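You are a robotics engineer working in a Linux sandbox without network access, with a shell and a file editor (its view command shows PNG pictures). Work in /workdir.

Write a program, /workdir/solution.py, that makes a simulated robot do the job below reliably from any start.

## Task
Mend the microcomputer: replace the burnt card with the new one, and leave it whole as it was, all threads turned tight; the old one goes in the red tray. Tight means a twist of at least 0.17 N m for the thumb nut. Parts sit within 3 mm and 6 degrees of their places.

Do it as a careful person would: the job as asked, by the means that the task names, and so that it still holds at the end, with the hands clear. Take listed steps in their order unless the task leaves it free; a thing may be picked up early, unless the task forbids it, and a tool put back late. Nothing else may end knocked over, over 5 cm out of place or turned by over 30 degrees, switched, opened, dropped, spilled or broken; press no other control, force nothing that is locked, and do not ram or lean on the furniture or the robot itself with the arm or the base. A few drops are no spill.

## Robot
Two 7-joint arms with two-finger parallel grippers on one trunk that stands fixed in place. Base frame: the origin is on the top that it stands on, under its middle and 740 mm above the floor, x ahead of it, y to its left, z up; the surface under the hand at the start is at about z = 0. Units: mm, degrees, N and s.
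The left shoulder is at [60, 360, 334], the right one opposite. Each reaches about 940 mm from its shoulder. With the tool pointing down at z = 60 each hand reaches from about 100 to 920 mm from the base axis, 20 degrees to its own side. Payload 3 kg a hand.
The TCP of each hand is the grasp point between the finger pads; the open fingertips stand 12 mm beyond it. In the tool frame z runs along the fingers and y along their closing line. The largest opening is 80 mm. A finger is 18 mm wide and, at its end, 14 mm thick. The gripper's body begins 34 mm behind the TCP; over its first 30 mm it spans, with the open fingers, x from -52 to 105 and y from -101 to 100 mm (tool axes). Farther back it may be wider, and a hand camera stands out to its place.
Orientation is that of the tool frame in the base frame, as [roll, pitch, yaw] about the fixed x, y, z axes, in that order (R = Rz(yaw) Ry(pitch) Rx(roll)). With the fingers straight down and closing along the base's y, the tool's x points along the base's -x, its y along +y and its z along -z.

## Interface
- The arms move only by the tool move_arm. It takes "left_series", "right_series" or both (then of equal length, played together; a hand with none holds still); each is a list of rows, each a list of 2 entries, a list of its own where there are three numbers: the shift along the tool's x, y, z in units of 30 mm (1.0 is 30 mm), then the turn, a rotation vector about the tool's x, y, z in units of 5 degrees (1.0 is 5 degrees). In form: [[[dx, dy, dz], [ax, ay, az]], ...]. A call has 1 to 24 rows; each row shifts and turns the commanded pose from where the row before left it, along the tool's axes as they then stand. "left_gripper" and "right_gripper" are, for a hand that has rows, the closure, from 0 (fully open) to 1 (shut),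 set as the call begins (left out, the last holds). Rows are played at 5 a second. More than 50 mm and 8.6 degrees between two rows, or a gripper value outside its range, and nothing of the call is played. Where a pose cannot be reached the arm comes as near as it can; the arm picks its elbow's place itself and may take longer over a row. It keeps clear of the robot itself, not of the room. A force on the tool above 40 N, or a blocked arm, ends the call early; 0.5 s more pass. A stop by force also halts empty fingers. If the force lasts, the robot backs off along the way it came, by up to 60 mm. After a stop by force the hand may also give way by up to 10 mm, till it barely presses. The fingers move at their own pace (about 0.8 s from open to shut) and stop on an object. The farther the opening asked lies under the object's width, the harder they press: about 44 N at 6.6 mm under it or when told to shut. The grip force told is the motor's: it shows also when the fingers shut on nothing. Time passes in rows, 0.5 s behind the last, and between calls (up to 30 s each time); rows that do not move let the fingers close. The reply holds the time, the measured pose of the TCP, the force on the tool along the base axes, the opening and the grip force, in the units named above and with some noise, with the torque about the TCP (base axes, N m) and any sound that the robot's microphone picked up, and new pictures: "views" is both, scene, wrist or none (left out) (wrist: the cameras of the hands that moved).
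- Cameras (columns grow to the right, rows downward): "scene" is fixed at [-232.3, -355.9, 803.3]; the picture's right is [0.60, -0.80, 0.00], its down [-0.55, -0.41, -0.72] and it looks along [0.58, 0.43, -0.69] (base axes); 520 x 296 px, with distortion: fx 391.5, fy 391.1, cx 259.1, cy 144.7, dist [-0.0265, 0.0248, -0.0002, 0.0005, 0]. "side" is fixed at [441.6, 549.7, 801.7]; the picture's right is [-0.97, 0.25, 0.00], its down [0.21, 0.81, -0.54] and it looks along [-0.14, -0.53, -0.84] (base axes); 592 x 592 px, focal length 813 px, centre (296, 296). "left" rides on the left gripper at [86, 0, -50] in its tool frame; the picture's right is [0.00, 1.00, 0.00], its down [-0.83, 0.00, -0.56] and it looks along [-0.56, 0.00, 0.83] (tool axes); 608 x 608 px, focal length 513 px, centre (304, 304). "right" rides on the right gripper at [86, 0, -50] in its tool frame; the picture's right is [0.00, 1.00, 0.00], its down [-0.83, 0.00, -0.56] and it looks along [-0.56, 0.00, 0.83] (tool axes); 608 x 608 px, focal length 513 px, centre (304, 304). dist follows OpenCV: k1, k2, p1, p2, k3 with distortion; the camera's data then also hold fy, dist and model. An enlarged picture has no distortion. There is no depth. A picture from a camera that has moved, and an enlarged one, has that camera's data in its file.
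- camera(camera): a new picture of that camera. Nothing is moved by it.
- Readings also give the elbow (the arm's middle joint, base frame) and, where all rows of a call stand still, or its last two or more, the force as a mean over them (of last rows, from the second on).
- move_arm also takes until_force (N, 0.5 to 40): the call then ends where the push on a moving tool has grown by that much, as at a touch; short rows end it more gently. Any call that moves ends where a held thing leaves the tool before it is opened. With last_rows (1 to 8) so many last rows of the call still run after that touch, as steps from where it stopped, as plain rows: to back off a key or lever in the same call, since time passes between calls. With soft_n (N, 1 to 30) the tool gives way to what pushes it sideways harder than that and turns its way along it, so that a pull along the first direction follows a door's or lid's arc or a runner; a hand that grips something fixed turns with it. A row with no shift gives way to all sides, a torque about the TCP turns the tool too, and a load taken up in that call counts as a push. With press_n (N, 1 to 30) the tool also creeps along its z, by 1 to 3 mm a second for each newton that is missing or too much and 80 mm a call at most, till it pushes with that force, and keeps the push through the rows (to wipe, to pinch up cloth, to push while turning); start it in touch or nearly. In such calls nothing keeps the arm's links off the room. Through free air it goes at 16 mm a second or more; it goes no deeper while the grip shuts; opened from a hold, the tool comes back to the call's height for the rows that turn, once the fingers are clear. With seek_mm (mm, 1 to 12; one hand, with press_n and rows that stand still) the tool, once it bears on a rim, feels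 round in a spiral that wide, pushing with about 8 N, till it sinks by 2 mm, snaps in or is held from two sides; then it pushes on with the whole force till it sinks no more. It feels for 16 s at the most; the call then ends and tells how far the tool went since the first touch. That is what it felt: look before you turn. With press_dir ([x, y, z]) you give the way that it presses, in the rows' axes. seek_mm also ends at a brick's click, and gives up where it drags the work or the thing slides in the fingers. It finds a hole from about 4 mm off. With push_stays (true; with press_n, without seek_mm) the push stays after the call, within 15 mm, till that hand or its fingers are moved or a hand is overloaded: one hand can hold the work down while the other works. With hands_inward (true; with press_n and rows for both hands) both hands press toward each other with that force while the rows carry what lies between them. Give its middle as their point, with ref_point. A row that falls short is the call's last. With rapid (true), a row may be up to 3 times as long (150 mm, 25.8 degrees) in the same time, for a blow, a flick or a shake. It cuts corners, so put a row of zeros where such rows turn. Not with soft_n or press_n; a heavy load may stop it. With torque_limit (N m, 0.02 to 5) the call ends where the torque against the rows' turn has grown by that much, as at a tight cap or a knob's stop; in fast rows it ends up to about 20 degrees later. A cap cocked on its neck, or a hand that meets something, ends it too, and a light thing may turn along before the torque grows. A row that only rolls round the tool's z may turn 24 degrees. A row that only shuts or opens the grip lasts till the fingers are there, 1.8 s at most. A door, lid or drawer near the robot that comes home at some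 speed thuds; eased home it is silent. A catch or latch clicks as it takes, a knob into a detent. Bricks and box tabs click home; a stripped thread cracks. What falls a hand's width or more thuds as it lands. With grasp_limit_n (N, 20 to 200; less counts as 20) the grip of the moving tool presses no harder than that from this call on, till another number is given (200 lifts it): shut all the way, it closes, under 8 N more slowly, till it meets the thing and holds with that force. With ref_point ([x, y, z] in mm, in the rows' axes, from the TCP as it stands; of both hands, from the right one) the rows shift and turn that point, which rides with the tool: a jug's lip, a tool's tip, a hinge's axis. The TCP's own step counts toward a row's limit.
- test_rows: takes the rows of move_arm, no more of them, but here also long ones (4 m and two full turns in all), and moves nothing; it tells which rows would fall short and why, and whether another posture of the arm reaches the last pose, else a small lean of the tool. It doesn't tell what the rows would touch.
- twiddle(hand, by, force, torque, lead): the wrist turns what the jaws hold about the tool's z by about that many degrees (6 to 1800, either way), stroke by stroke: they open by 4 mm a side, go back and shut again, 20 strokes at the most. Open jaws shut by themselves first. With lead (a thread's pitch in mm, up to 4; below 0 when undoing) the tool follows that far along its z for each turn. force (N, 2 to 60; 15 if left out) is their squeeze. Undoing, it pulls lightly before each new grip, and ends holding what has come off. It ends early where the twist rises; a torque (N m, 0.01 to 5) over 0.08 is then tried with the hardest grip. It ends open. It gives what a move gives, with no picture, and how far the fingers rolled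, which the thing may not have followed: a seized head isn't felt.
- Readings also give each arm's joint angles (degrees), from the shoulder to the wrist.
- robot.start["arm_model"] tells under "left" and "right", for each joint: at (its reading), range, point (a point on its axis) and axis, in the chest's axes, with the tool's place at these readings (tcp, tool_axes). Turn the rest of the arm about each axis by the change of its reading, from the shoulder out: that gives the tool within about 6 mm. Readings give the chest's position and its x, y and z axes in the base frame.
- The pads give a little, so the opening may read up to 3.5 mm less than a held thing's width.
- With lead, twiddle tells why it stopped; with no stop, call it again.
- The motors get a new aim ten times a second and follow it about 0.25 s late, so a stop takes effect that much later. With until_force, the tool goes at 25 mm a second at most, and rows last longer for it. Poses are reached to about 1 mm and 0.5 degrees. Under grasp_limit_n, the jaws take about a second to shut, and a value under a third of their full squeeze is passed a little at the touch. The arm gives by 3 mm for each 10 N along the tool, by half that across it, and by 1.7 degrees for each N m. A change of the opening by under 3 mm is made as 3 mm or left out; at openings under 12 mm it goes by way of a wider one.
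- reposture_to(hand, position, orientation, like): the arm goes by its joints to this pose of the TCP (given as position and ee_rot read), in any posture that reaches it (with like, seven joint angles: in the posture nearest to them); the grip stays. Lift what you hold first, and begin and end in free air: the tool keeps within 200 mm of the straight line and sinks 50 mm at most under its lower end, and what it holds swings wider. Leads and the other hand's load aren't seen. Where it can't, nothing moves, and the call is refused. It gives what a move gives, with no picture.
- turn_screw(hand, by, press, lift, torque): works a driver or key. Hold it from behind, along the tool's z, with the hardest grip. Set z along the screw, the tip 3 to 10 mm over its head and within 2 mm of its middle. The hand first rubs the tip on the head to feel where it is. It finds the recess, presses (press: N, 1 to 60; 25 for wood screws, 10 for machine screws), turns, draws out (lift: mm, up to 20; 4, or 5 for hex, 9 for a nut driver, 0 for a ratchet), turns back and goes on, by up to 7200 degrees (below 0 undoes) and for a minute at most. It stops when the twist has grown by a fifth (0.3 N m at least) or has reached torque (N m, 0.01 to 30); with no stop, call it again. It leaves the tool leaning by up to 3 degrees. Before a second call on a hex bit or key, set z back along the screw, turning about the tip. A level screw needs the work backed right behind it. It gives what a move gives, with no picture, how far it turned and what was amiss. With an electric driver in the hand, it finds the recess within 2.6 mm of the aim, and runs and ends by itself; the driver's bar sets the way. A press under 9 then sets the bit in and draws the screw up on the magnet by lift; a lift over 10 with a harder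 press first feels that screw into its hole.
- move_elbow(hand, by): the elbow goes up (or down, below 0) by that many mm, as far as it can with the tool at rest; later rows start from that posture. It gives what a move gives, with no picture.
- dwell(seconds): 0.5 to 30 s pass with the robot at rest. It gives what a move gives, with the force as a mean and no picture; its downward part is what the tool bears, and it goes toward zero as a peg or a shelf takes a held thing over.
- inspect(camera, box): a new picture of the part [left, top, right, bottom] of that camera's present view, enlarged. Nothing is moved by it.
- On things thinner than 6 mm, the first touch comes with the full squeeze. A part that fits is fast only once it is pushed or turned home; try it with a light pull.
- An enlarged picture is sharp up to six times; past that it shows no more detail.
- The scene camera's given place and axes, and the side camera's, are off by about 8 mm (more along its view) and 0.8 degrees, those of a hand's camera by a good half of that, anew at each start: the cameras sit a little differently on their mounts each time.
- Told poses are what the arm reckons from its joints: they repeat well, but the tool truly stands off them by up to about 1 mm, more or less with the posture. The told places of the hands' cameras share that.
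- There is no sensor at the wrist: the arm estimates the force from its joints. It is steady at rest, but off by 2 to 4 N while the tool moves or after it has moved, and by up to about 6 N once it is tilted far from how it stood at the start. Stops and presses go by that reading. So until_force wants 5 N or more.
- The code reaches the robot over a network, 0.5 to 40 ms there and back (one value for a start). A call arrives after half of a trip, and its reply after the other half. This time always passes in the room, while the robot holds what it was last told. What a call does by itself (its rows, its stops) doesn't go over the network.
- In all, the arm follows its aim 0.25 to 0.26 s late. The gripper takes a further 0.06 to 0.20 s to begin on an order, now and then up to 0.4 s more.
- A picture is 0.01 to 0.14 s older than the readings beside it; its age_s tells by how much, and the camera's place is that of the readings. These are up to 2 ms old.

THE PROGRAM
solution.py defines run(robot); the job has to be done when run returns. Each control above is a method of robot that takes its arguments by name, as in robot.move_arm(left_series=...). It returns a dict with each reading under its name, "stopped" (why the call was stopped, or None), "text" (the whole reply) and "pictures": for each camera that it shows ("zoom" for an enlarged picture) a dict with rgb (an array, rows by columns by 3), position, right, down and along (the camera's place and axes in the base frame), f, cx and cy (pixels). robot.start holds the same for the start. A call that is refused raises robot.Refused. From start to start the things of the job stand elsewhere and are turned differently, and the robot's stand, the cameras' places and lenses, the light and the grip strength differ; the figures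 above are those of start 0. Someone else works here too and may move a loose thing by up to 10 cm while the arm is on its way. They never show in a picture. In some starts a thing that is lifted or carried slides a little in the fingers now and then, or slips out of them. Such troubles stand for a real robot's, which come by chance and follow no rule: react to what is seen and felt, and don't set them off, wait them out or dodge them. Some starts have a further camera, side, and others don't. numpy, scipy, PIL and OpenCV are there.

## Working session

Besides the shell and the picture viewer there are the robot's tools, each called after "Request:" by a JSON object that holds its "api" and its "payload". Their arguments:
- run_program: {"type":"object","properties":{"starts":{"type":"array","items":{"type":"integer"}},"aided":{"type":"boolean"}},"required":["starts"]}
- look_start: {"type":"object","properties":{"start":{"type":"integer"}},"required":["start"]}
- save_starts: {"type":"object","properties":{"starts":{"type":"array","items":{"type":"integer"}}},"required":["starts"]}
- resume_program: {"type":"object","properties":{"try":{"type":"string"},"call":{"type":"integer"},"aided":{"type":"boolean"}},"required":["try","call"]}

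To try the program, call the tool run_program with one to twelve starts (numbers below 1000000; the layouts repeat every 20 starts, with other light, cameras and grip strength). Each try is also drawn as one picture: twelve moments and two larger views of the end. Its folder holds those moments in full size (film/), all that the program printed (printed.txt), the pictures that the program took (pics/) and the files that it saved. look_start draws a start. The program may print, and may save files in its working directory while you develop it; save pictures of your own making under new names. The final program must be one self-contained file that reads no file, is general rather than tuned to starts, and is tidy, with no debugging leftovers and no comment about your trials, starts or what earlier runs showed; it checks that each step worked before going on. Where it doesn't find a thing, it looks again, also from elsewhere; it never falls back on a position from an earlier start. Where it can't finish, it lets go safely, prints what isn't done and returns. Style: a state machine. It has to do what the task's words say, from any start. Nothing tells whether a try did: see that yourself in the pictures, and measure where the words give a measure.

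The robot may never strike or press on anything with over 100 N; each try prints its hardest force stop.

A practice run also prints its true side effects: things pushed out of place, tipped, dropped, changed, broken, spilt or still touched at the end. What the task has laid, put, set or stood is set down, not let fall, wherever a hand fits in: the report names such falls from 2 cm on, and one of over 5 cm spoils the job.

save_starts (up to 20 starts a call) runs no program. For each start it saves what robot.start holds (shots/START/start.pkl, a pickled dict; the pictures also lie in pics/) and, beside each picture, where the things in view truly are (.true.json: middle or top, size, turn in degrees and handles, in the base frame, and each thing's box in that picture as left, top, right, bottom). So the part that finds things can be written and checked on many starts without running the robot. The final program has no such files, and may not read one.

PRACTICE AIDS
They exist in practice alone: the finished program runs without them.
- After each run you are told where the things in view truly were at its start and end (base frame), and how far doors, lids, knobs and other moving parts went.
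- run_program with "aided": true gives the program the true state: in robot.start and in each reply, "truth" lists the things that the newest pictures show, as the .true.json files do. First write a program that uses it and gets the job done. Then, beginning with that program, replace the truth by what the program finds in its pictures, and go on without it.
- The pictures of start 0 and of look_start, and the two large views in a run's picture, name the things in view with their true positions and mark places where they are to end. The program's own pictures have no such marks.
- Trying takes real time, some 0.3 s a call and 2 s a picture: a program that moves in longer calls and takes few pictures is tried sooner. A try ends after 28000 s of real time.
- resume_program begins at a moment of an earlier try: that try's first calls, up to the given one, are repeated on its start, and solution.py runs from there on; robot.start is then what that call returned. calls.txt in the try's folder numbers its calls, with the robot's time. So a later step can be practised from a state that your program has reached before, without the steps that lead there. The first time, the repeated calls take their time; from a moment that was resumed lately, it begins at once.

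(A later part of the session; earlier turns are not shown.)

```bash
cd /workdir/dev; wc -l *.py; cat arm.py
```

```text
     9 _t.py
   224 arm.py
    54 base.py
    15 build.py
   110 dbg.py
    26 e1.py
    74 e10.py
    24 e2.py
    43 e3.py
    58 e4.py
    83 e5.py
    26 e6.py
   124 e7.py
   161 e8.py
    60 e9.py
   534 job.py
    44 kin.py
    53 lib.py
    68 lidvis.py
    23 mont.py
     7 pio.py
     8 pm.py
    97 room.py
    11 t1.py
    11 t2.py
    25 t3.py
    47 t4.py
    12 t5.py
    11 t6.py
    25 t7.py
   296 things.py
    39 tools.py
   331 vis.py
   282 vis_old.py
  3015 total


POINT_DOWN = turn('y', 180)
STILL = [[0, 0, 0], [0, 0, 0]]
FINGERTIP = 13.3
HAND_BODY = np.vstack([block((-20, 20), (-101, 101), (-34, -34), 20), block((-52, -52), (-18, 18), (-85, -45), 20),
                       block((70, 105), (-15, 15), (-36, -36), 18), block((-30, 30), (-101, 101), (-100, -100), 40)]
                      + [arc((0, 0, z), radius, count=16).points for radius, z in ((88, -105), (70, -170), (70, -250))])


class Trouble(Exception):
    """A step did not go as it should."""


def hand_pose(x, y, z, yaw=0.0, tilt=0.0):
    """Fingers down; at yaw 0 they close along y. A tilt of 34 makes the camera look straight down."""
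    return pose((x, y, z), turn('z', yaw) @ POINT_DOWN @ turn('y', tilt))


def lean_of(hold):
    """The tilt of the hand at which a thing held like this is upright."""
    return np.degrees(np.arctan2(hold[0, 2], -hold[2, 2]))


def finger_cloud(opening):
    finger = block((-9, 9), (opening / 2 + 2, opening / 2 + 14), (-8, FINGERTIP), 12)
    return np.vstack([finger, finger * (1, -1, 1)])


class Arm:
    """One arm with its gripper and hand camera. `load` is the thing it holds, `hold` that thing's pose in the tool."""

    def __init__(self, robot, hand):
        self.robot, self.hand = robot, hand
        self.sense = 1 if hand == 'right' else -1
        model = robot.start['arm_model'][hand]
        chest = pose(robot.start['chest position'], np.transpose(robot.start['chest axes']))
        self.pivots, self.axes = carry(chest, model['point']), model['axis'] @ chest[:3, :3].T
        self.home, self.home_angles = chest @ pose(model['tcp'], np.transpose(model['tool_axes'])), model['at']
        self.limits = np.transpose(model['range'])
        self.shoulder = self.pivots[0, :2]
        self.mount = self.load = self.hold = None
        self.barred, self.twisted = [], False
        self.read(robot.start)

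    def read(self, reply):
        self.reply = reply
        self.T = pose(reply[self.hand + '_position'],
                      Rot.from_euler('xyz', reply[self.hand + '_ee_rot'], degrees=True).as_matrix())
        self.width = reply[self.hand + '_width']
        trace(self)  #dev
        if self.load and (self.width < self.load.width - 8 or 'left the tool' in (reply['stopped'] or '')):
            thing, self.load = self.load, None
            thing.lose(self.T @ self.hold)
            raise Trouble(f'the {thing.name} slipped out of the fingers')
        return reply['stopped']

    @property
    def z(self):
        return self.T[2, 3]

    @property
    def cloud(self):
        """Points on the hand and its load, in the tool frame."""
        return np.vstack([HAND_BODY, finger_cloud(self.width)] + ([carry(self.hold, self.load.cloud)] if self.load else []))

    def bearing(self, p):
        """Direction and distance of a point from the shoulder's upright axis."""
        d = np.asarray(p)[..., :2] - self.shoulder
        return np.degrees(np.arctan2(d[..., 1], d[..., 0])), np.hypot(d[..., 0], d[..., 1])

    def roll_range(self, p):
        """The lowest and highest yaw that the wrist allows at a point."""
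        middle = self.bearing(p)[0] + 45 * self.sense
        return middle - 140, middle + 140

    def heading(self, T):
        """The yaw of a tool pose, counted so that the wrist never has to pass its stop."""
        middle = np.mean(self.roll_range(T[..., :3, 3]), 0)
        return middle + wrap(np.degrees(np.arctan2(-T[..., 0, 1], T[..., 1, 1])) - middle)

    def strain(self, T):
        """A cost for tool poses near the limits of the arm or near the robot itself; infinite beyond the limits."""
        wrist = T[..., :3, 3] - 207 * T[..., :3, 2]
        radius = self.bearing(wrist)[1]
        trunk, other = (np.linalg.norm(wrist[..., :2] - place, axis=-1) for place in (0, self.shoulder * (1, -1)))
        roll = np.abs(self.heading(T) - np.mean(self.roll_range(T[..., :3, 3]), 0))
        cost = (10 * (ramp(radius, 325, 280) + ramp(radius, 690, 760) + ramp(roll, 115, 145)) + roll / 60
                + 20 * (ramp(trunk, 160, 110) + ramp(other, 270, 190)))
        return np.where((radius > 280) & (radius < 760) & (roll < 145), cost, np.inf)

    def tool_at(self, angles):
        T = pose()
        turns = Rot.from_rotvec(self.axes * np.subtract(angles, self.home_angles)[:, None], degrees=True)
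        for pivot, R in zip(self.pivots, turns.as_matrix()):
            T = T @ pose(pivot - R @ pivot, R)
        return T @ self.home

    def posture(self, T):
        """Joint angles that reach a tool pose with the elbow uppermost, or None."""
        if np.isinf(self.strain(T)):
            return None

        def errors(angles):
            miss = inv(T) @ self.tool_at(angles)
            return np.r_[miss[:3, 3], 3 * Rot.from_matrix(miss[:3, :3]).as_rotvec(degrees=True), 0.03 * angles[2]]

        direction = self.bearing(carry(T, (0, 0, -207)))[0]
        start = np.array([self.sense * direction, 0, 0, 130, 0, 50, self.sense * (direction - self.heading(T))])
        low, high = self.limits.copy()
        low[2], high[2] = -25, 25
        found = least_squares(errors, np.clip(start, low + 1, high - 1), bounds=(low, high), x_scale=30, max_nfev=30)
        return found.x if np.abs(found.fun[:6]).max() < 1 else None

    def reaches(self, T):
        """True if the arm can come down on a pose, and has not fallen short of one like it before."""
        if any(np.linalg.norm((T - other)[:2, 3]) < 45 and angle_between(T, other) < 22 for other in self.barred):
            return False
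        return self.posture(T) is not None and self.posture(raised(T, 70)) is not None

    def path(self, goal, step, finer=1):
        """Poses along the straight line to a goal, or along an arc where the line passes too near the shoulder."""
        ends = (self.T, goal)
        places = np.array([T[:3, 3] for T in ends])
        yaws = [self.heading(T) for T in ends]
        leans = [turn('z', -yaw) @ T[:3, :3] for yaw, T in zip(yaws, ends)]
        lean = Rot.from_matrix(leans[0].T @ leans[1]).as_rotvec()
        angle = abs(yaws[1] - yaws[0]) + np.degrees(np.linalg.norm(lean))
        count = finer * int(np.ceil(max(np.linalg.norm(places[1] - places[0]) / step, angle / 8.4, 1)))
        points = np.linspace(*places, count + 1)
        directions, radii = self.bearing(places)
        if self.bearing(points)[1].min() < min(320, *radii) - 2:
            directions, radii = np.radians(np.linspace(*directions, count + 1)), np.linspace(*radii, count + 1)
            points[:, :2] = self.shoulder + radii[:, None] * np.c_[np.cos(directions), np.sin(directions)]
        return np.array([pose(point, turn('z', np.interp(s, (0, 1), yaws)) @ leans[0] @ Rot.from_rotvec(s * lean).as_matrix())
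                         for point, s in zip(points, np.linspace(0, 1, count + 1))])

    def play(self, rows, opening=None, **options):
        """Plays rows. Returns why they were stopped, or None."""
        if opening is not None:
            options[self.hand + '_gripper'] = float(1 - opening / 80)
        for first in range(0, len(rows), 24):
            stopped = self.read(self.robot.move_arm(**{self.hand + '_series': rows[first:first + 24]}, **options))
            if stopped:
                return stopped
        return None

    def follow(self, path, step, **options):
        """Moves from the present pose through all of a path but its first pose. True if something stopped the hand."""
        poses, rows = [self.T], []
        for T in path[1:]:
            count = int(np.ceil(np.linalg.norm((T - poses[-1])[:3, 3]) / (1.3 * step))) or 1
            turned = Rot.from_matrix(poses[-1][:3, :3].T @ T[:3, :3]).as_rotvec() / count
            for point in np.linspace(poses[-1][:3, 3], T[:3, 3], count + 1)[1:]:
                rows.append([(carry(inv(poses[-1]), point) / 30).tolist(), (np.degrees(turned) / 5).tolist()])
                poses.append(pose(point, poses[-1][:3, :3] @ Rot.from_rotvec(turned).as_matrix()))
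        if self.play(rows, **options):
            return True
        if np.linalg.norm((self.T - path[-1])[:3, 3]) > 8 or angle_between(self.T, path[-1]) > 5:
            self.barred, self.twisted = self.barred + [path[-1]], True
            raise Trouble(f'the {self.hand} hand did not get where it was sent')
        return False

    def go_along(self, path, step, **options):
        if self.follow(path, step, **options):
            raise Trouble(f'something was in the way of the {self.hand} hand')

    def go(self, goal, step=35.0, **options):
        """Moves through free air."""
        self.go_along(self.path(goal, step), step, **options)

    def descend(self, goal):
        """Moves toward a pose near things, ready to stop."""
        self.go(goal, 5, until_force=9)

    def feel(self, goal, force=6.0, step=2.0):
        """Moves slowly toward a pose. True if something stopped the hand on the way."""
        return self.follow(self.path(goal, step), step, until_force=force)

    def rise(self, z, step=35.0):
        if self.z < z - 1:
            self.go(raised(self.T, z - self.z), step)

    def swing(self, goal):
        """Moves by the joints, high over everything, into the posture with the elbow uppermost."""
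        angles = self.posture(goal)
        if angles is None:
            raise Trouble(f'a place is out of the {self.hand} arm\'s reach')
        self.read(self.robot.reposture_to(
            hand=self.hand, position=goal[:3, 3].tolist(), like=angles.tolist(),
            orientation=Rot.from_matrix(goal[:3, :3]).as_euler('xyz', degrees=True).tolist()))
        self.twisted = False

    def round_shoulder(self, direction, radius):
        x, y = self.shoulder + radius * turn('z', direction * self.sense)[:2, 0]
        return hand_pose(x, y, 400, direction * self.sense)

    def stand_by(self):
        """Swings the raised arm out to its own side, out of the other's way."""
        self.swing(self.round_shoulder(0, 380))
        self.swing(self.round_shoulder(-85, 480))

    def roll_to(self, yaw, **options):
        """Turns about the fingers' axis. Returns why it was stopped, or None."""
        degrees = self.heading(self.T) - yaw
        count = int(np.ceil(abs(degrees) / 23.9)) or 1
        return self.play([[[0, 0, 0], [0, 0, degrees / count / 5]]] * count, **options)

    def open(self, opening):
        self.load = None
        self.play([STILL], opening)

    def shut(self, thing):
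        """Grips a thing. True if the fingers stopped at about its width."""
        self.play([STILL], 0, grasp_limit_n=thing.squeeze)
        return -7.5 < self.width - thing.width < 4

    def look(self):
        return View(self.robot.camera(camera=self.hand)['pictures'][self.hand], self.mount, self.screens())

    def screens(self, with_load=True):
        """The fingers and the load as solids with their poses."""
        fingers = [(FINGER, self.T @ pose(R=turn('z', side)) @ pose((0, self.width / 2, 0))) for side in (0, 180)]
        return fingers + [(solid, self.T @ self.hold) for solid in (self.load.solids if self.load and with_load else ())]
```

```bash
cd /workdir/dev; cat things.py
```

```text
def blobs(view, colour, size, count=8):
    """The middles of the picture's best patches of a colour and about this size (mm)."""
    span = view.span(size)
    level = cv2.GaussianBlur(cv2.blur(view.colours[colour] * view.clear, (span, span)), (0, 0), span / 8)
    found = []
    while len(found) < count and level.max() > 0.15:
        row, column = np.unravel_index(level.argmax(), level.shape)
        found.append((column, row))
        cv2.circle(level, (int(column), int(row)), span, 0, -1)
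    return np.array(found, float).reshape(-1, 2)


class Patch:
    """Points of a thing that have a colour. Given a normal, they show only from that side."""

    def __init__(self, colour, points, normal=None, grazing=0.15):
        self.colour, self.points, self.normal, self.grazing = colour, np.array(points, float), normal, grazing

    def shown(self, view, poses):
        """Where the points are at each pose, and how well they face the camera."""
        spots = carry_each(poses, self.points)
        if self.normal is None:
            return spots, 1.0
        sight = view.eye - spots[:, 0]
        facing = np.sum(sight * (poses[:, :3, :3] @ self.normal), 1) / np.linalg.norm(sight, axis=1)
        return spots, ramp(facing, self.grazing, self.grazing + 0.25)[:, None]


class Halo(Patch):
    """A ring about a point of a thing that always faces the camera."""

    def __init__(self, colour, middle, radius):
        super().__init__(colour, [middle])
        self.ring = arc((0, 0, 0), radius, count=20).points

    def shown(self, view, poses):
        return carry_each(poses, self.points) + self.ring @ view.T[:3, :3].T, 1.0


def painted(views, poses, paint):
    """How well the pictures' colours agree with a list of patches at each of several poses, from 0 to 1."""
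    total, weight = 0.3 * np.log(0.3), 0.3
    for view in views:
        for patch in paint:
            spots, facing = patch.shown(view, poses)
            uv = view.project(spots)
            seen = view.sees(uv) * facing
            agreement = np.sum(view.sample(view.colours[patch.colour], uv) * seen, 1) / (seen.sum(1) + 1e-6)
            total, weight = total + seen.mean(1) * np.log(agreement + 0.02), weight + seen.mean(1)
    return np.exp(total / weight)


def orientations(leans, yaws, rolls=(0,)):
    return np.array([turn('z', yaw) @ turn('x', lean) @ turn('y', roll) for lean in leans for yaw in yaws for roll in rolls])


class Thing:
    """A part of the job. `T` is its pose, or None while it is lost; `last` is the pose it was last known in.

    For finding it, a kind of thing gives its `paint` and `solids`, the `centre` and `size` of its first patch,
    the `heights` at which that may be, and the `turns` it may lie in. For holding it, it gives the `handle` point
    and how far beyond the TCP that should be (`depth`). The fingers close along its x axis.
    """
    slack, axes, halo, twin = (3, 3, 2, 3, 3, 3), [1, 2], [], None

    def __init__(self, name):
        self.name, self.T, self.last = name, None, None

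    def lose(self, last=None):
        self.T, self.last = None, self.last if last is None else last

    @property
    def middle(self):
        return carry(self.last, self.centre)

    @property
    def bottom(self):
        return carry(self.last, self.cloud)[:, 2].min()

    def guesses(self, views, near=None, heights=None):
        """Rough poses with their scores, best first: a few at each patch of its colour."""
        colour, found = self.paint[0].colour, []
        seeds = blobs(views[0], colour, self.size)
        if near is not None:
            seeds = seeds[np.linalg.norm(views[0].on_plane(seeds, near[2]) - near, axis=1) < 75][:4]
        core = [Patch(colour, self.centre + self.size * block(*[(-0.3, 0.3)] * 3, 0.3))] + self.halo
        turns = np.array([pose(-R @ self.centre, R) for R in self.turns])
        for uv in seeds:
            middles = np.array([pose(views[0].on_plane(uv, z) + shift) for z in heights or self.heights
                                for shift in self.size * block((-0.2, 0.2), (-0.2, 0.2), (0, 0), 0.1)])
            middles = middles[np.argsort(-painted(views, middles @ pose(-self.centre), core))[:30]]
            likely = turns[np.argsort(-self.likeness(views, middles[0] @ turns))[:200]]
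            poses = (middles[:, None] @ likely).reshape(-1, 4, 4)
            scores = self.likeness(views, poses)
            for _ in range(1 if near is None else 3):
                best = poses[scores.argmax()]
                found.append(self.polish(views, best))
                scores[np.sum(poses[:, :3, self.axes] * best[:3, self.axes], 1).min(1) > 0.9] = 0
        return sorted(found, key=lambda guess: -guess[0])

    def likeness(self, views, poses):
        """How well the colours agree with each pose; a pose below the bench counts for little."""
        return painted(views, poses, self.paint) * ramp((poses[:, 2, :3] @ self.cloud.T).min(1) + poses[:, 2, 3], -16, -5)

    def polish(self, views, T):
        """The score and the pose near T that the colours bear out best."""
        trials = np.random.default_rng(0).normal(size=(150, 6)) * self.slack * (1, 1, 1, 3, 3, 3)
        about = pose(self.centre)
        for scale in (1.0, 0.7, 0.5, 0.3):
            scores = self.likeness(views, T @ about @ nudge(scale * trials) @ inv(about))
            T = T @ about @ nudge(scale * trials[np.argsort(-scores)[:8]].mean(0)) @ inv(about)
        return self.likeness(views, T[None])[0], T

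    def model_at(self, T):
        return Model(self.solids)

    def refit(self, views, T, reaches=(12, 6, 3, 2)):
        """A better pose near T, and how well edges and colours bear it out, from 0 to 1."""
        T, share = fit(views, self.model_at(T), T, self.slack, reaches)
        note('    refit', self.name, show(T), 'share %.2f' % share, self.paint and painted(views, T[None], self.paint).round(2))  #dev
        return share * min(1, painted(views, T[None], self.paint)[0] / 0.6 if self.paint else 1), T

    def fit_in_hand(self, view, tool, hold):
        """Seeks it round its supposed place between the fingers. Returns the share of edges found and the hold."""
        about = pose(carry(hold, self.handle))
        slides = np.insert(block((-6, 6), (-6, 9), (-21, 21), 3), [1, 2, 3], 0, axis=1)
        slides = slides[np.argsort(np.linalg.norm(slides * (1, 1, 1, 1, 0.5, 1), axis=1))]
        starts = tool @ about @ nudge(slides) @ inv(about) @ hold
        best = (0.0, starts[0])
        for T in self.likely_starts(view, starts):
            T, share = fit([view], self.model_in_hand, T, (1, 3, 3, 5, 1.5, 1.5), (12, 6, 3, 2))
            note('    in hand', show(inv(tool) @ T), 'share %.2f' % share)  #dev
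            best = max(best, (share, T), key=lambda found: found[0])
            if best[0] > self.sure:
                break
        return best[0], inv(tool) @ best[1]

    def likely_starts(self, view, starts):
        return starts[:24]

    def grip(self, T, R):
        """The tool pose with the orientation R that takes it at the pose T, the fingertips clear of what it lies on."""
        tool = pose(carry(T, self.handle), R) @ pose((0, 0, -self.depth))
        tips = carry(tool, finger_cloud(self.opening))[:, 2].min()
        return raised(tool, max(0, carry(T, self.cloud)[:, 2].min() + 1.2 - tips))

    def squared(self, hold):
        """A hold as the closed fingers make it: centred, and with its x axis on their line."""
        x, z = np.array([0, np.copysign(1, hold[1, 0]), 0]), hold[:3, 2] * (1, 0, 1)
        z = z / np.linalg.norm(z)
        return pose(carry(hold, self.handle) * (1, 0, 1), np.column_stack([x, np.cross(z, x), z])) @ pose(-self.handle)


class Tray(Thing):
    FLOOR = 4.0
    rim = np.vstack([block((x, x), (-57, 57), (26, 26)) for x in (-57, 57)]
                    + [block((-57, 57), (y, y), (26, 26)) for y in (-57, 57)])
    cloud = np.vstack([rim, block((-50, 50), (-50, 50), (0, 0), 25)])
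    solids = [box((-57.5, 57.5), (-57.5, 57.5), (0, 26), 2)]
    paint = [Patch('red', block((-53, 53), (-53, 53), (24, 24), 13)), Patch('not red', rim * (1.13, 1.13, 1))]
    centre, size, heights, turns = np.array([0, 0, 24]), 90, [24], orientations([0], range(-45, 45, 5))
    slack = (4, 4, 0, 0, 0, 3)


class Card(Thing):
    """Its frame lies in the middle of the tab's top, with the chips toward -y. It is held by the tab's ends."""
    cloud = np.vstack([block((-35, 35), (0, 0), (-70, -12)), block((-18, 18), (-4.5, 4.5), (-16, 0), 18)])
    solids = [box((-18, 18), (-4.5, 4.5), (-16, 0), 1), box((-35, 35), (-0.8, 0.8), (-62, -12)),
              box((-17.5, 27.5), (-0.8, 0.8), (-70, -61))]
    chips = np.array([(x, 0, z) for x in (-21, -7, 7, 21) for z in (-30, -35, -49)], float)
    board = np.vstack([block((x, x), (0, 0), (-57, -15), 7) for x in (-32, 32)] + [chips])
    paint = [Patch('yellow', block((-16, 16), (-2.5, 2.5), (-14, -2), 5)), Patch('board', board),
             Patch('not green', chips - (0, 3, 0), (0, -1, 0)), Patch('green', chips, (0, 1, 0))]
    centre, size, heights = np.array([0, 0, -8]), 14, range(4, 150, 3)
    turns = np.vstack([orientations((0, 15, -15, 88, -88), range(0, 360, 10)),
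                       orientations((30, -30, 50, -50, 70, -70), range(0, 360, 20), range(-90, 91, 30))])
    handle, depth, width, opening, squeeze, pull = np.array([0, 0, -8]), 10.4, 35.5, 52, 60, 20
    rests, model_in_hand, sure = (90, -90), Model(solids), 0.84

    def model_at(self, T):
        """Standing, it is in its stand or in the cage, and only its top shows."""
        return self.top if tilt_of(T) < 25 else Model(self.solids)

    def top(self, eye):
        edges = Model(self.solids)(eye)
        return edges.where(edges.points[:, 2] > -27)

    def likely_starts(self, view, starts):
        return [starts[0], *starts[np.argsort(-painted([view], starts, self.paint))[:8]], *starts[1:12]]

    def grips(self, T):
        """The fingers may lean any way about the tab's length, and end just short of the board."""
        found = []
        for yaw in (90, -90):
            for lean in range(-120, 121, 5):
                tool = self.grip(T, (T @ hand_pose(0, 0, 0, yaw, lean))[:3, :3])
                finger = carry(inv(T) @ tool, block((-9, 9), (0, 0), (-8, FINGERTIP), 1))
                level = finger[np.abs(finger[:, 1]) < 2, 2]
                if len(level) and tilt_of(tool) > 123:
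                    found.append(pose(T[:3, 2] * (-10.9 - level.min())) @ tool)
        return found


class BurntCard(Card):
    paint = [Patch('yellow', block((-16, -8), (-2.5, 2.5), (-14, -2), 4)), Patch('board', Card.board),
             Patch('not green', Card.chips - (0, 3, 0), (0, -1, 0))]
    centre, size = np.array([-12, 0, -8]), 11


class Nut(Thing):
    """Its frame lies in the middle of its top. `side` tells its stud; `height` is how far above its seat it is on it."""
    LENGTH = 17.0
    cloud = np.vstack([arc((0, 0, z), radius, count=16).points for radius, z in ((12, 0), (12, -10), (6.5, -LENGTH))])
    solids = [round_body(((11.7, 0), (12.6, -0.9), (12.6, -9.4), (11.7, -10.3))), round_body(((6.5, -9.5), (6.5, -LENGTH)))]
    halo = [Halo('not dark', (0, 0, -5), 19)]
    paint = [Patch('dark', np.vstack([arc((0, 0, z), 10.5, count=12).points for z in (-1.5, -8.5)])), *halo,
             Patch('dark', arc((0, 0, 0), 5, count=6).points, (0, 0, 1)),
             Patch('yellow', arc((0, 0, -15.5), 4, count=8).points, (0, 0, -1), -0.3)]
    centre, size, heights = np.array([0, 0, -5]), 18, range(5, 141, 3)
    turns = np.vstack([orientations((0, 180), [0]), orientations((25, 49, 70, 90, 120, 150), range(0, 360, 15))])
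    slack, axes = (3, 3, 2, 4, 4, 0), [2]
    handle, depth, width, opening, squeeze, pull = centre, 6.0, 23.5, 36, 30, 6
    rests, sure = (0,), 0.88

    def __init__(self, name, side):
        super().__init__(name)
        self.side, self.height = side, 0.0

    def model_at(self, T):
        return Model(self.solids) if tilt_of(T) > 25 else Model(self.solids[:1])

    def model_in_hand(self, eye):
        return Model(self.solids, [arc((0, 0, 0), 3.9, count=16, hole=True)])(eye)

    def grips(self, T):
        """Any way round; for a nut that lies, also squarely across its axis."""
        yaws, tilts = list(range(0, 360, 15)), [0, -25, 25, 40, 55]
        if 10 < tilt_of(T) < 170:
            yaws += [np.degrees(np.arctan2(T[1, 2], T[0, 2])) + half for half in (0, 180)]
            tilts += [min(tilt_of(T), 55)]
        return [self.grip(T, hand_pose(0, 0, 0, yaw, tilt)[:3, :3]) for yaw in yaws for tilt in tilts]


class Lid(Thing):
    """Its frame lies in the middle of its top face, y through the holes. It is held across its handle."""
    cloud = np.vstack([block((-45, 45), (-82, 82), (-2, -2)), block((-7, 7), (-20, 20), (23, 23))])
    solids = [box((-45, 45), (-82, 82), (-2, 0))]
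    paint, centre, heights = None, np.zeros(3), (2, 12, LID_TOP, LID_TOP + 9)
    handle, depth, width, opening, squeeze, pull = np.array([0, 0, 10]), 5.0, 13.5, 34, 40, 8
    rests, model_in_hand, sure = (0,), staticmethod(lid_model), 0.93

    def guesses(self, views, near=None, heights=None):
        """The best rough pose, if any; of the two that look alike, the one nearer to its last turn."""
        middle, half = (views[0].on_plane(views[0].centre, 50), 200) if near is None else (near, 70)
        yaws = np.arange(-90, 90, 3) + (0 if self.last is None else yaw_of(self.last))
        score, T = spot_lid(views[0], middle, half, heights or self.heights, yaws)
        return [(score + 0.2, T)] if score > 0.3 else []

    def model_at(self, T):
        return lid_model

    def grips(self, T):
        return [self.grip(T, (T @ hand_pose(0, 0, 0, yaw))[:3, :3]) for yaw in (90, -90)]


class Cage(Lid):
    """It has the frame of its closed lid. While it is open, it is seen by the tops of the cards in it."""
    SLOTS, TAB_TOP = (42, 14, -14, -42), -4.4
    cloud = np.vstack([block((-54, 54), (-82, 82), (-LID_TOP, -LID_TOP)), block((-54, 54), (-82, 82), (-75, -75)),
                       block((-44, 44), (-78, 78), (-3, -3)), [(0, STUD_Y, 12), (0, -STUD_Y, 12)]])
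    tabs = [Patch('red', block((-16, 16), (40, 44), (-18, -6), 5)), Patch('blue', block((-16, 16), (-16, -12), (-18, -6), 5))]
    centre, size, turns, slack = np.array([0, 42, -12]), 14, orientations([0], range(0, 360, 4)), (3, 3, 0, 0, 0, 2)
    closed, filled = True, SLOTS

    @property
    def paint(self):
        return None if self.closed else self.tabs

    def slot(self, y):
        """The pose of a card that is home in a slot."""
        return self.T @ pose((0, y, self.TAB_TOP))

    def model_at(self, T):
        return lid_model if self.closed else self.card_tops

    def card_tops(self, eye):
        tops = [Solid(solid.corners + (0, y, self.TAB_TOP)) for y in self.filled for solid in Card.solids[:2]]
        edges = Model(tops, screens=[box((-43, 43), (y - 7, y + 7), (-80, -3)) for y in (-STUD_Y, STUD_Y)])(eye)
        return edges.where(edges.points[:, 2] > -24)

    def guesses(self, views, near=None, heights=None):
        if self.closed:
            return Lid.guesses(self, views, near, [LID_TOP])
        return Thing.guesses(self, views, near, [LID_TOP + self.centre[2]])
```

```bash
cd /workdir/dev; cat room.py
```

```text
class Room:
    """Heights of what stands on the bench, on a grid; what was not seen to be bare top counts as tall."""
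    CELL, CORNER, SHAPE = 4.0, np.array([-60.0, -620.0]), (190, 350)
    UNKNOWN, WALL = 130.0, 400.0

    def __init__(self, views, shoulders):
        self.xy = self.CORNER + self.CELL * np.stack(np.indices(self.SHAPE), -1)
        pixels = [view.project(np.dstack([self.xy, np.zeros(self.SHAPE)])) for view in views]
        seen = np.array([view.sees(uv) for view, uv in zip(views, pixels)])
        warm, green = np.moveaxis([view.sample(view.hues, uv) for view, uv in zip(views, pixels)], -1, 0)
        plain = seen & (np.abs(green - np.median(green[seen])) < 0.3)
        mat, wood = np.percentile(warm[plain], (6, 80))
        bare = plain & ((np.abs(warm - mat) < 0.16) | (np.abs(warm - wood - 0.14) < 0.33))
        blocked = cv2.morphologyEx((~bare.any(0)).astype(np.uint8), cv2.MORPH_OPEN, np.ones((3, 3)))
        self.fixed = np.where(seen.any(0), self.UNKNOWN * blocked, self.WALL)
        self.add_leaflet(blocked * seen.any(0), 1 - blocked)
        for centre, radius in [((-20, 0), 50)] + [(shoulder, 100) for shoulder in shoulders]:
            self.fixed[np.linalg.norm(self.xy - centre, axis=-1) < radius] = self.WALL
        self.things, self.grown = {}, {}

    def add_leaflet(self, blocked, bare):
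        """Finds the leaning board of the leaflet, the one tall thing near the work, as a wedge."""
        steps = self.CELL * np.arange(-70, 71)
        grid = np.stack(np.meshgrid(steps, steps, indexing='ij'), -1)
        evidence = cv2.copyMakeBorder(np.float32(blocked) - bare, 70, 70, 70, 70, cv2.BORDER_CONSTANT)
        best, foot = 0.6, None
        for yaw in range(-40, 41, 2):
            depth, along = np.moveaxis(grid @ turn('z', yaw)[:2, :2], -1, 0)
            board = (depth >= 0) & (depth < 60) & (np.abs(along) < 210)
            around = (depth > -30) & (depth < 60) & (np.abs(along) < 240)
            score = cv2.matchTemplate(evidence, np.float32(2 * board) - around, cv2.TM_CCORR) / around.sum()
            cell = np.unravel_index(score.argmax(), score.shape)
            if score[cell] > best:
                best, foot = score[cell], upright(*self.xy[cell], 0, yaw)
        note('leaflet', round(best, 2), show(foot))  #dev
        if foot is not None:
            depth, along = np.moveaxis((self.xy - foot[:2, 3]) @ foot[:2, :2], -1, 0)
            wedge = (depth > -12) & (np.abs(along) < 215)
            self.fixed[wedge] = np.where(depth > 200, self.WALL, np.clip(2 * depth + 15, 0, 270))[wedge]

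    def cells(self, points):
        cells = np.round((points[..., :2] - self.CORNER) / self.CELL).astype(int)
        return tuple(np.moveaxis(np.clip(cells, 0, np.subtract(self.SHAPE, 1)), -1, 0))

    def spread(self, heights, margin):
        size = 2 * round(margin / self.CELL) + 1
        return cv2.dilate(heights, cv2.getStructuringElement(cv2.MORPH_ELLIPSE, (size, size)))

    def place(self, name, points):
        """Notes where a known thing stands now. The first time, it takes the place of its blot in the map."""
        heights = np.zeros(self.SHAPE)
        np.maximum.at(heights, self.cells(points), np.maximum(points[:, 2], 2))
        if name not in self.things:
            outline = cv2.convexHull(np.int32(np.column_stack(self.cells(points)[::-1])))
            blot = self.spread(cv2.fillConvexPoly(np.zeros(self.SHAPE, np.uint8), outline, 1), 24)
            self.fixed[(blot > 0) & (self.fixed == self.UNKNOWN)] = 0
        self.things[name], self.grown = heights, {}

    def remove(self, name):
        self.things[name], self.grown = np.zeros(self.SHAPE), {}

    def gap(self, points, margin=10):
        """How far each set of points (..., n, 3) stays above what stands within `margin` of it."""
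        if margin not in self.grown:
            self.grown[margin] = self.spread(np.max([self.fixed, *self.things.values()], 0), margin)
        return np.min(points[..., 2] - self.grown[margin][self.cells(points)], -1)

    def crowding(self, tools, opening):
        """A cost for each tool pose: 0 where the hand is well clear of everything, 50 or more where it may touch."""
        body, fingers = carry_each(tools, HAND_BODY), carry_each(tools, finger_cloud(opening))
        return sum(cost * (self.gap(body, margin) < 4) + cost / 2 * (self.gap(fingers, margin) < 0.5)
                   for margin, cost in ((4, 100), (12, 10), (20, 3)))

    def safe_heights(self, tools, cloud):
        """For each tool pose, the height at which a cloud (tool frame) is well clear of what is below it."""
        points = carry_each(tools, cloud) - tools[:, None, 2:3, 3] * UP
        return np.minimum(np.maximum(15 - self.gap(points), 30 - points[..., 2].min(1)), 350)

    def free_spot(self, uses, footprint, opening):
        """The best shift and turn along the bench for a thing's footprint and the (arm, tool pose) pairs that go with it."""
        places = np.dstack([self.xy, np.zeros(self.SHAPE)])[::4, ::4].reshape(-1, 3)
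        frames = nudge([(*place, 0, 0, yaw) for place in places[self.gap(places, 30) > -1] for yaw in range(0, 360, 15)])
        arm, tools = uses[0][0], frames @ uses[0][1]
        costs = (np.linalg.norm((tools - arm.T)[:, :2, 3], axis=1) + 0.6 * np.abs(arm.heading(tools) - arm.heading(arm.T))
                 + 8 * sum(user.strain(frames @ T) for user, T in uses))
        order = np.argsort(costs)[:np.isfinite(costs).sum()]
        for some in np.array_split(order, len(order) // 4000 + 1):
            under = carry_each(frames[some], footprint * (1, 1, 0))
            crowding = sum(self.crowding(frames[some] @ T, opening) for _, T in uses)
            crowding = crowding + sum(cost * (self.gap(under, margin) < -1) for margin, cost in ((16, 100), (28, 8), (44, 4)))
            best = np.argsort(costs[some] + 12 * crowding)
            for frame in frames[some][best[crowding[best] < 30][:40]]:
                if all(user.reaches(frame @ T) for user, T in uses):
                    return frame
        return None
```

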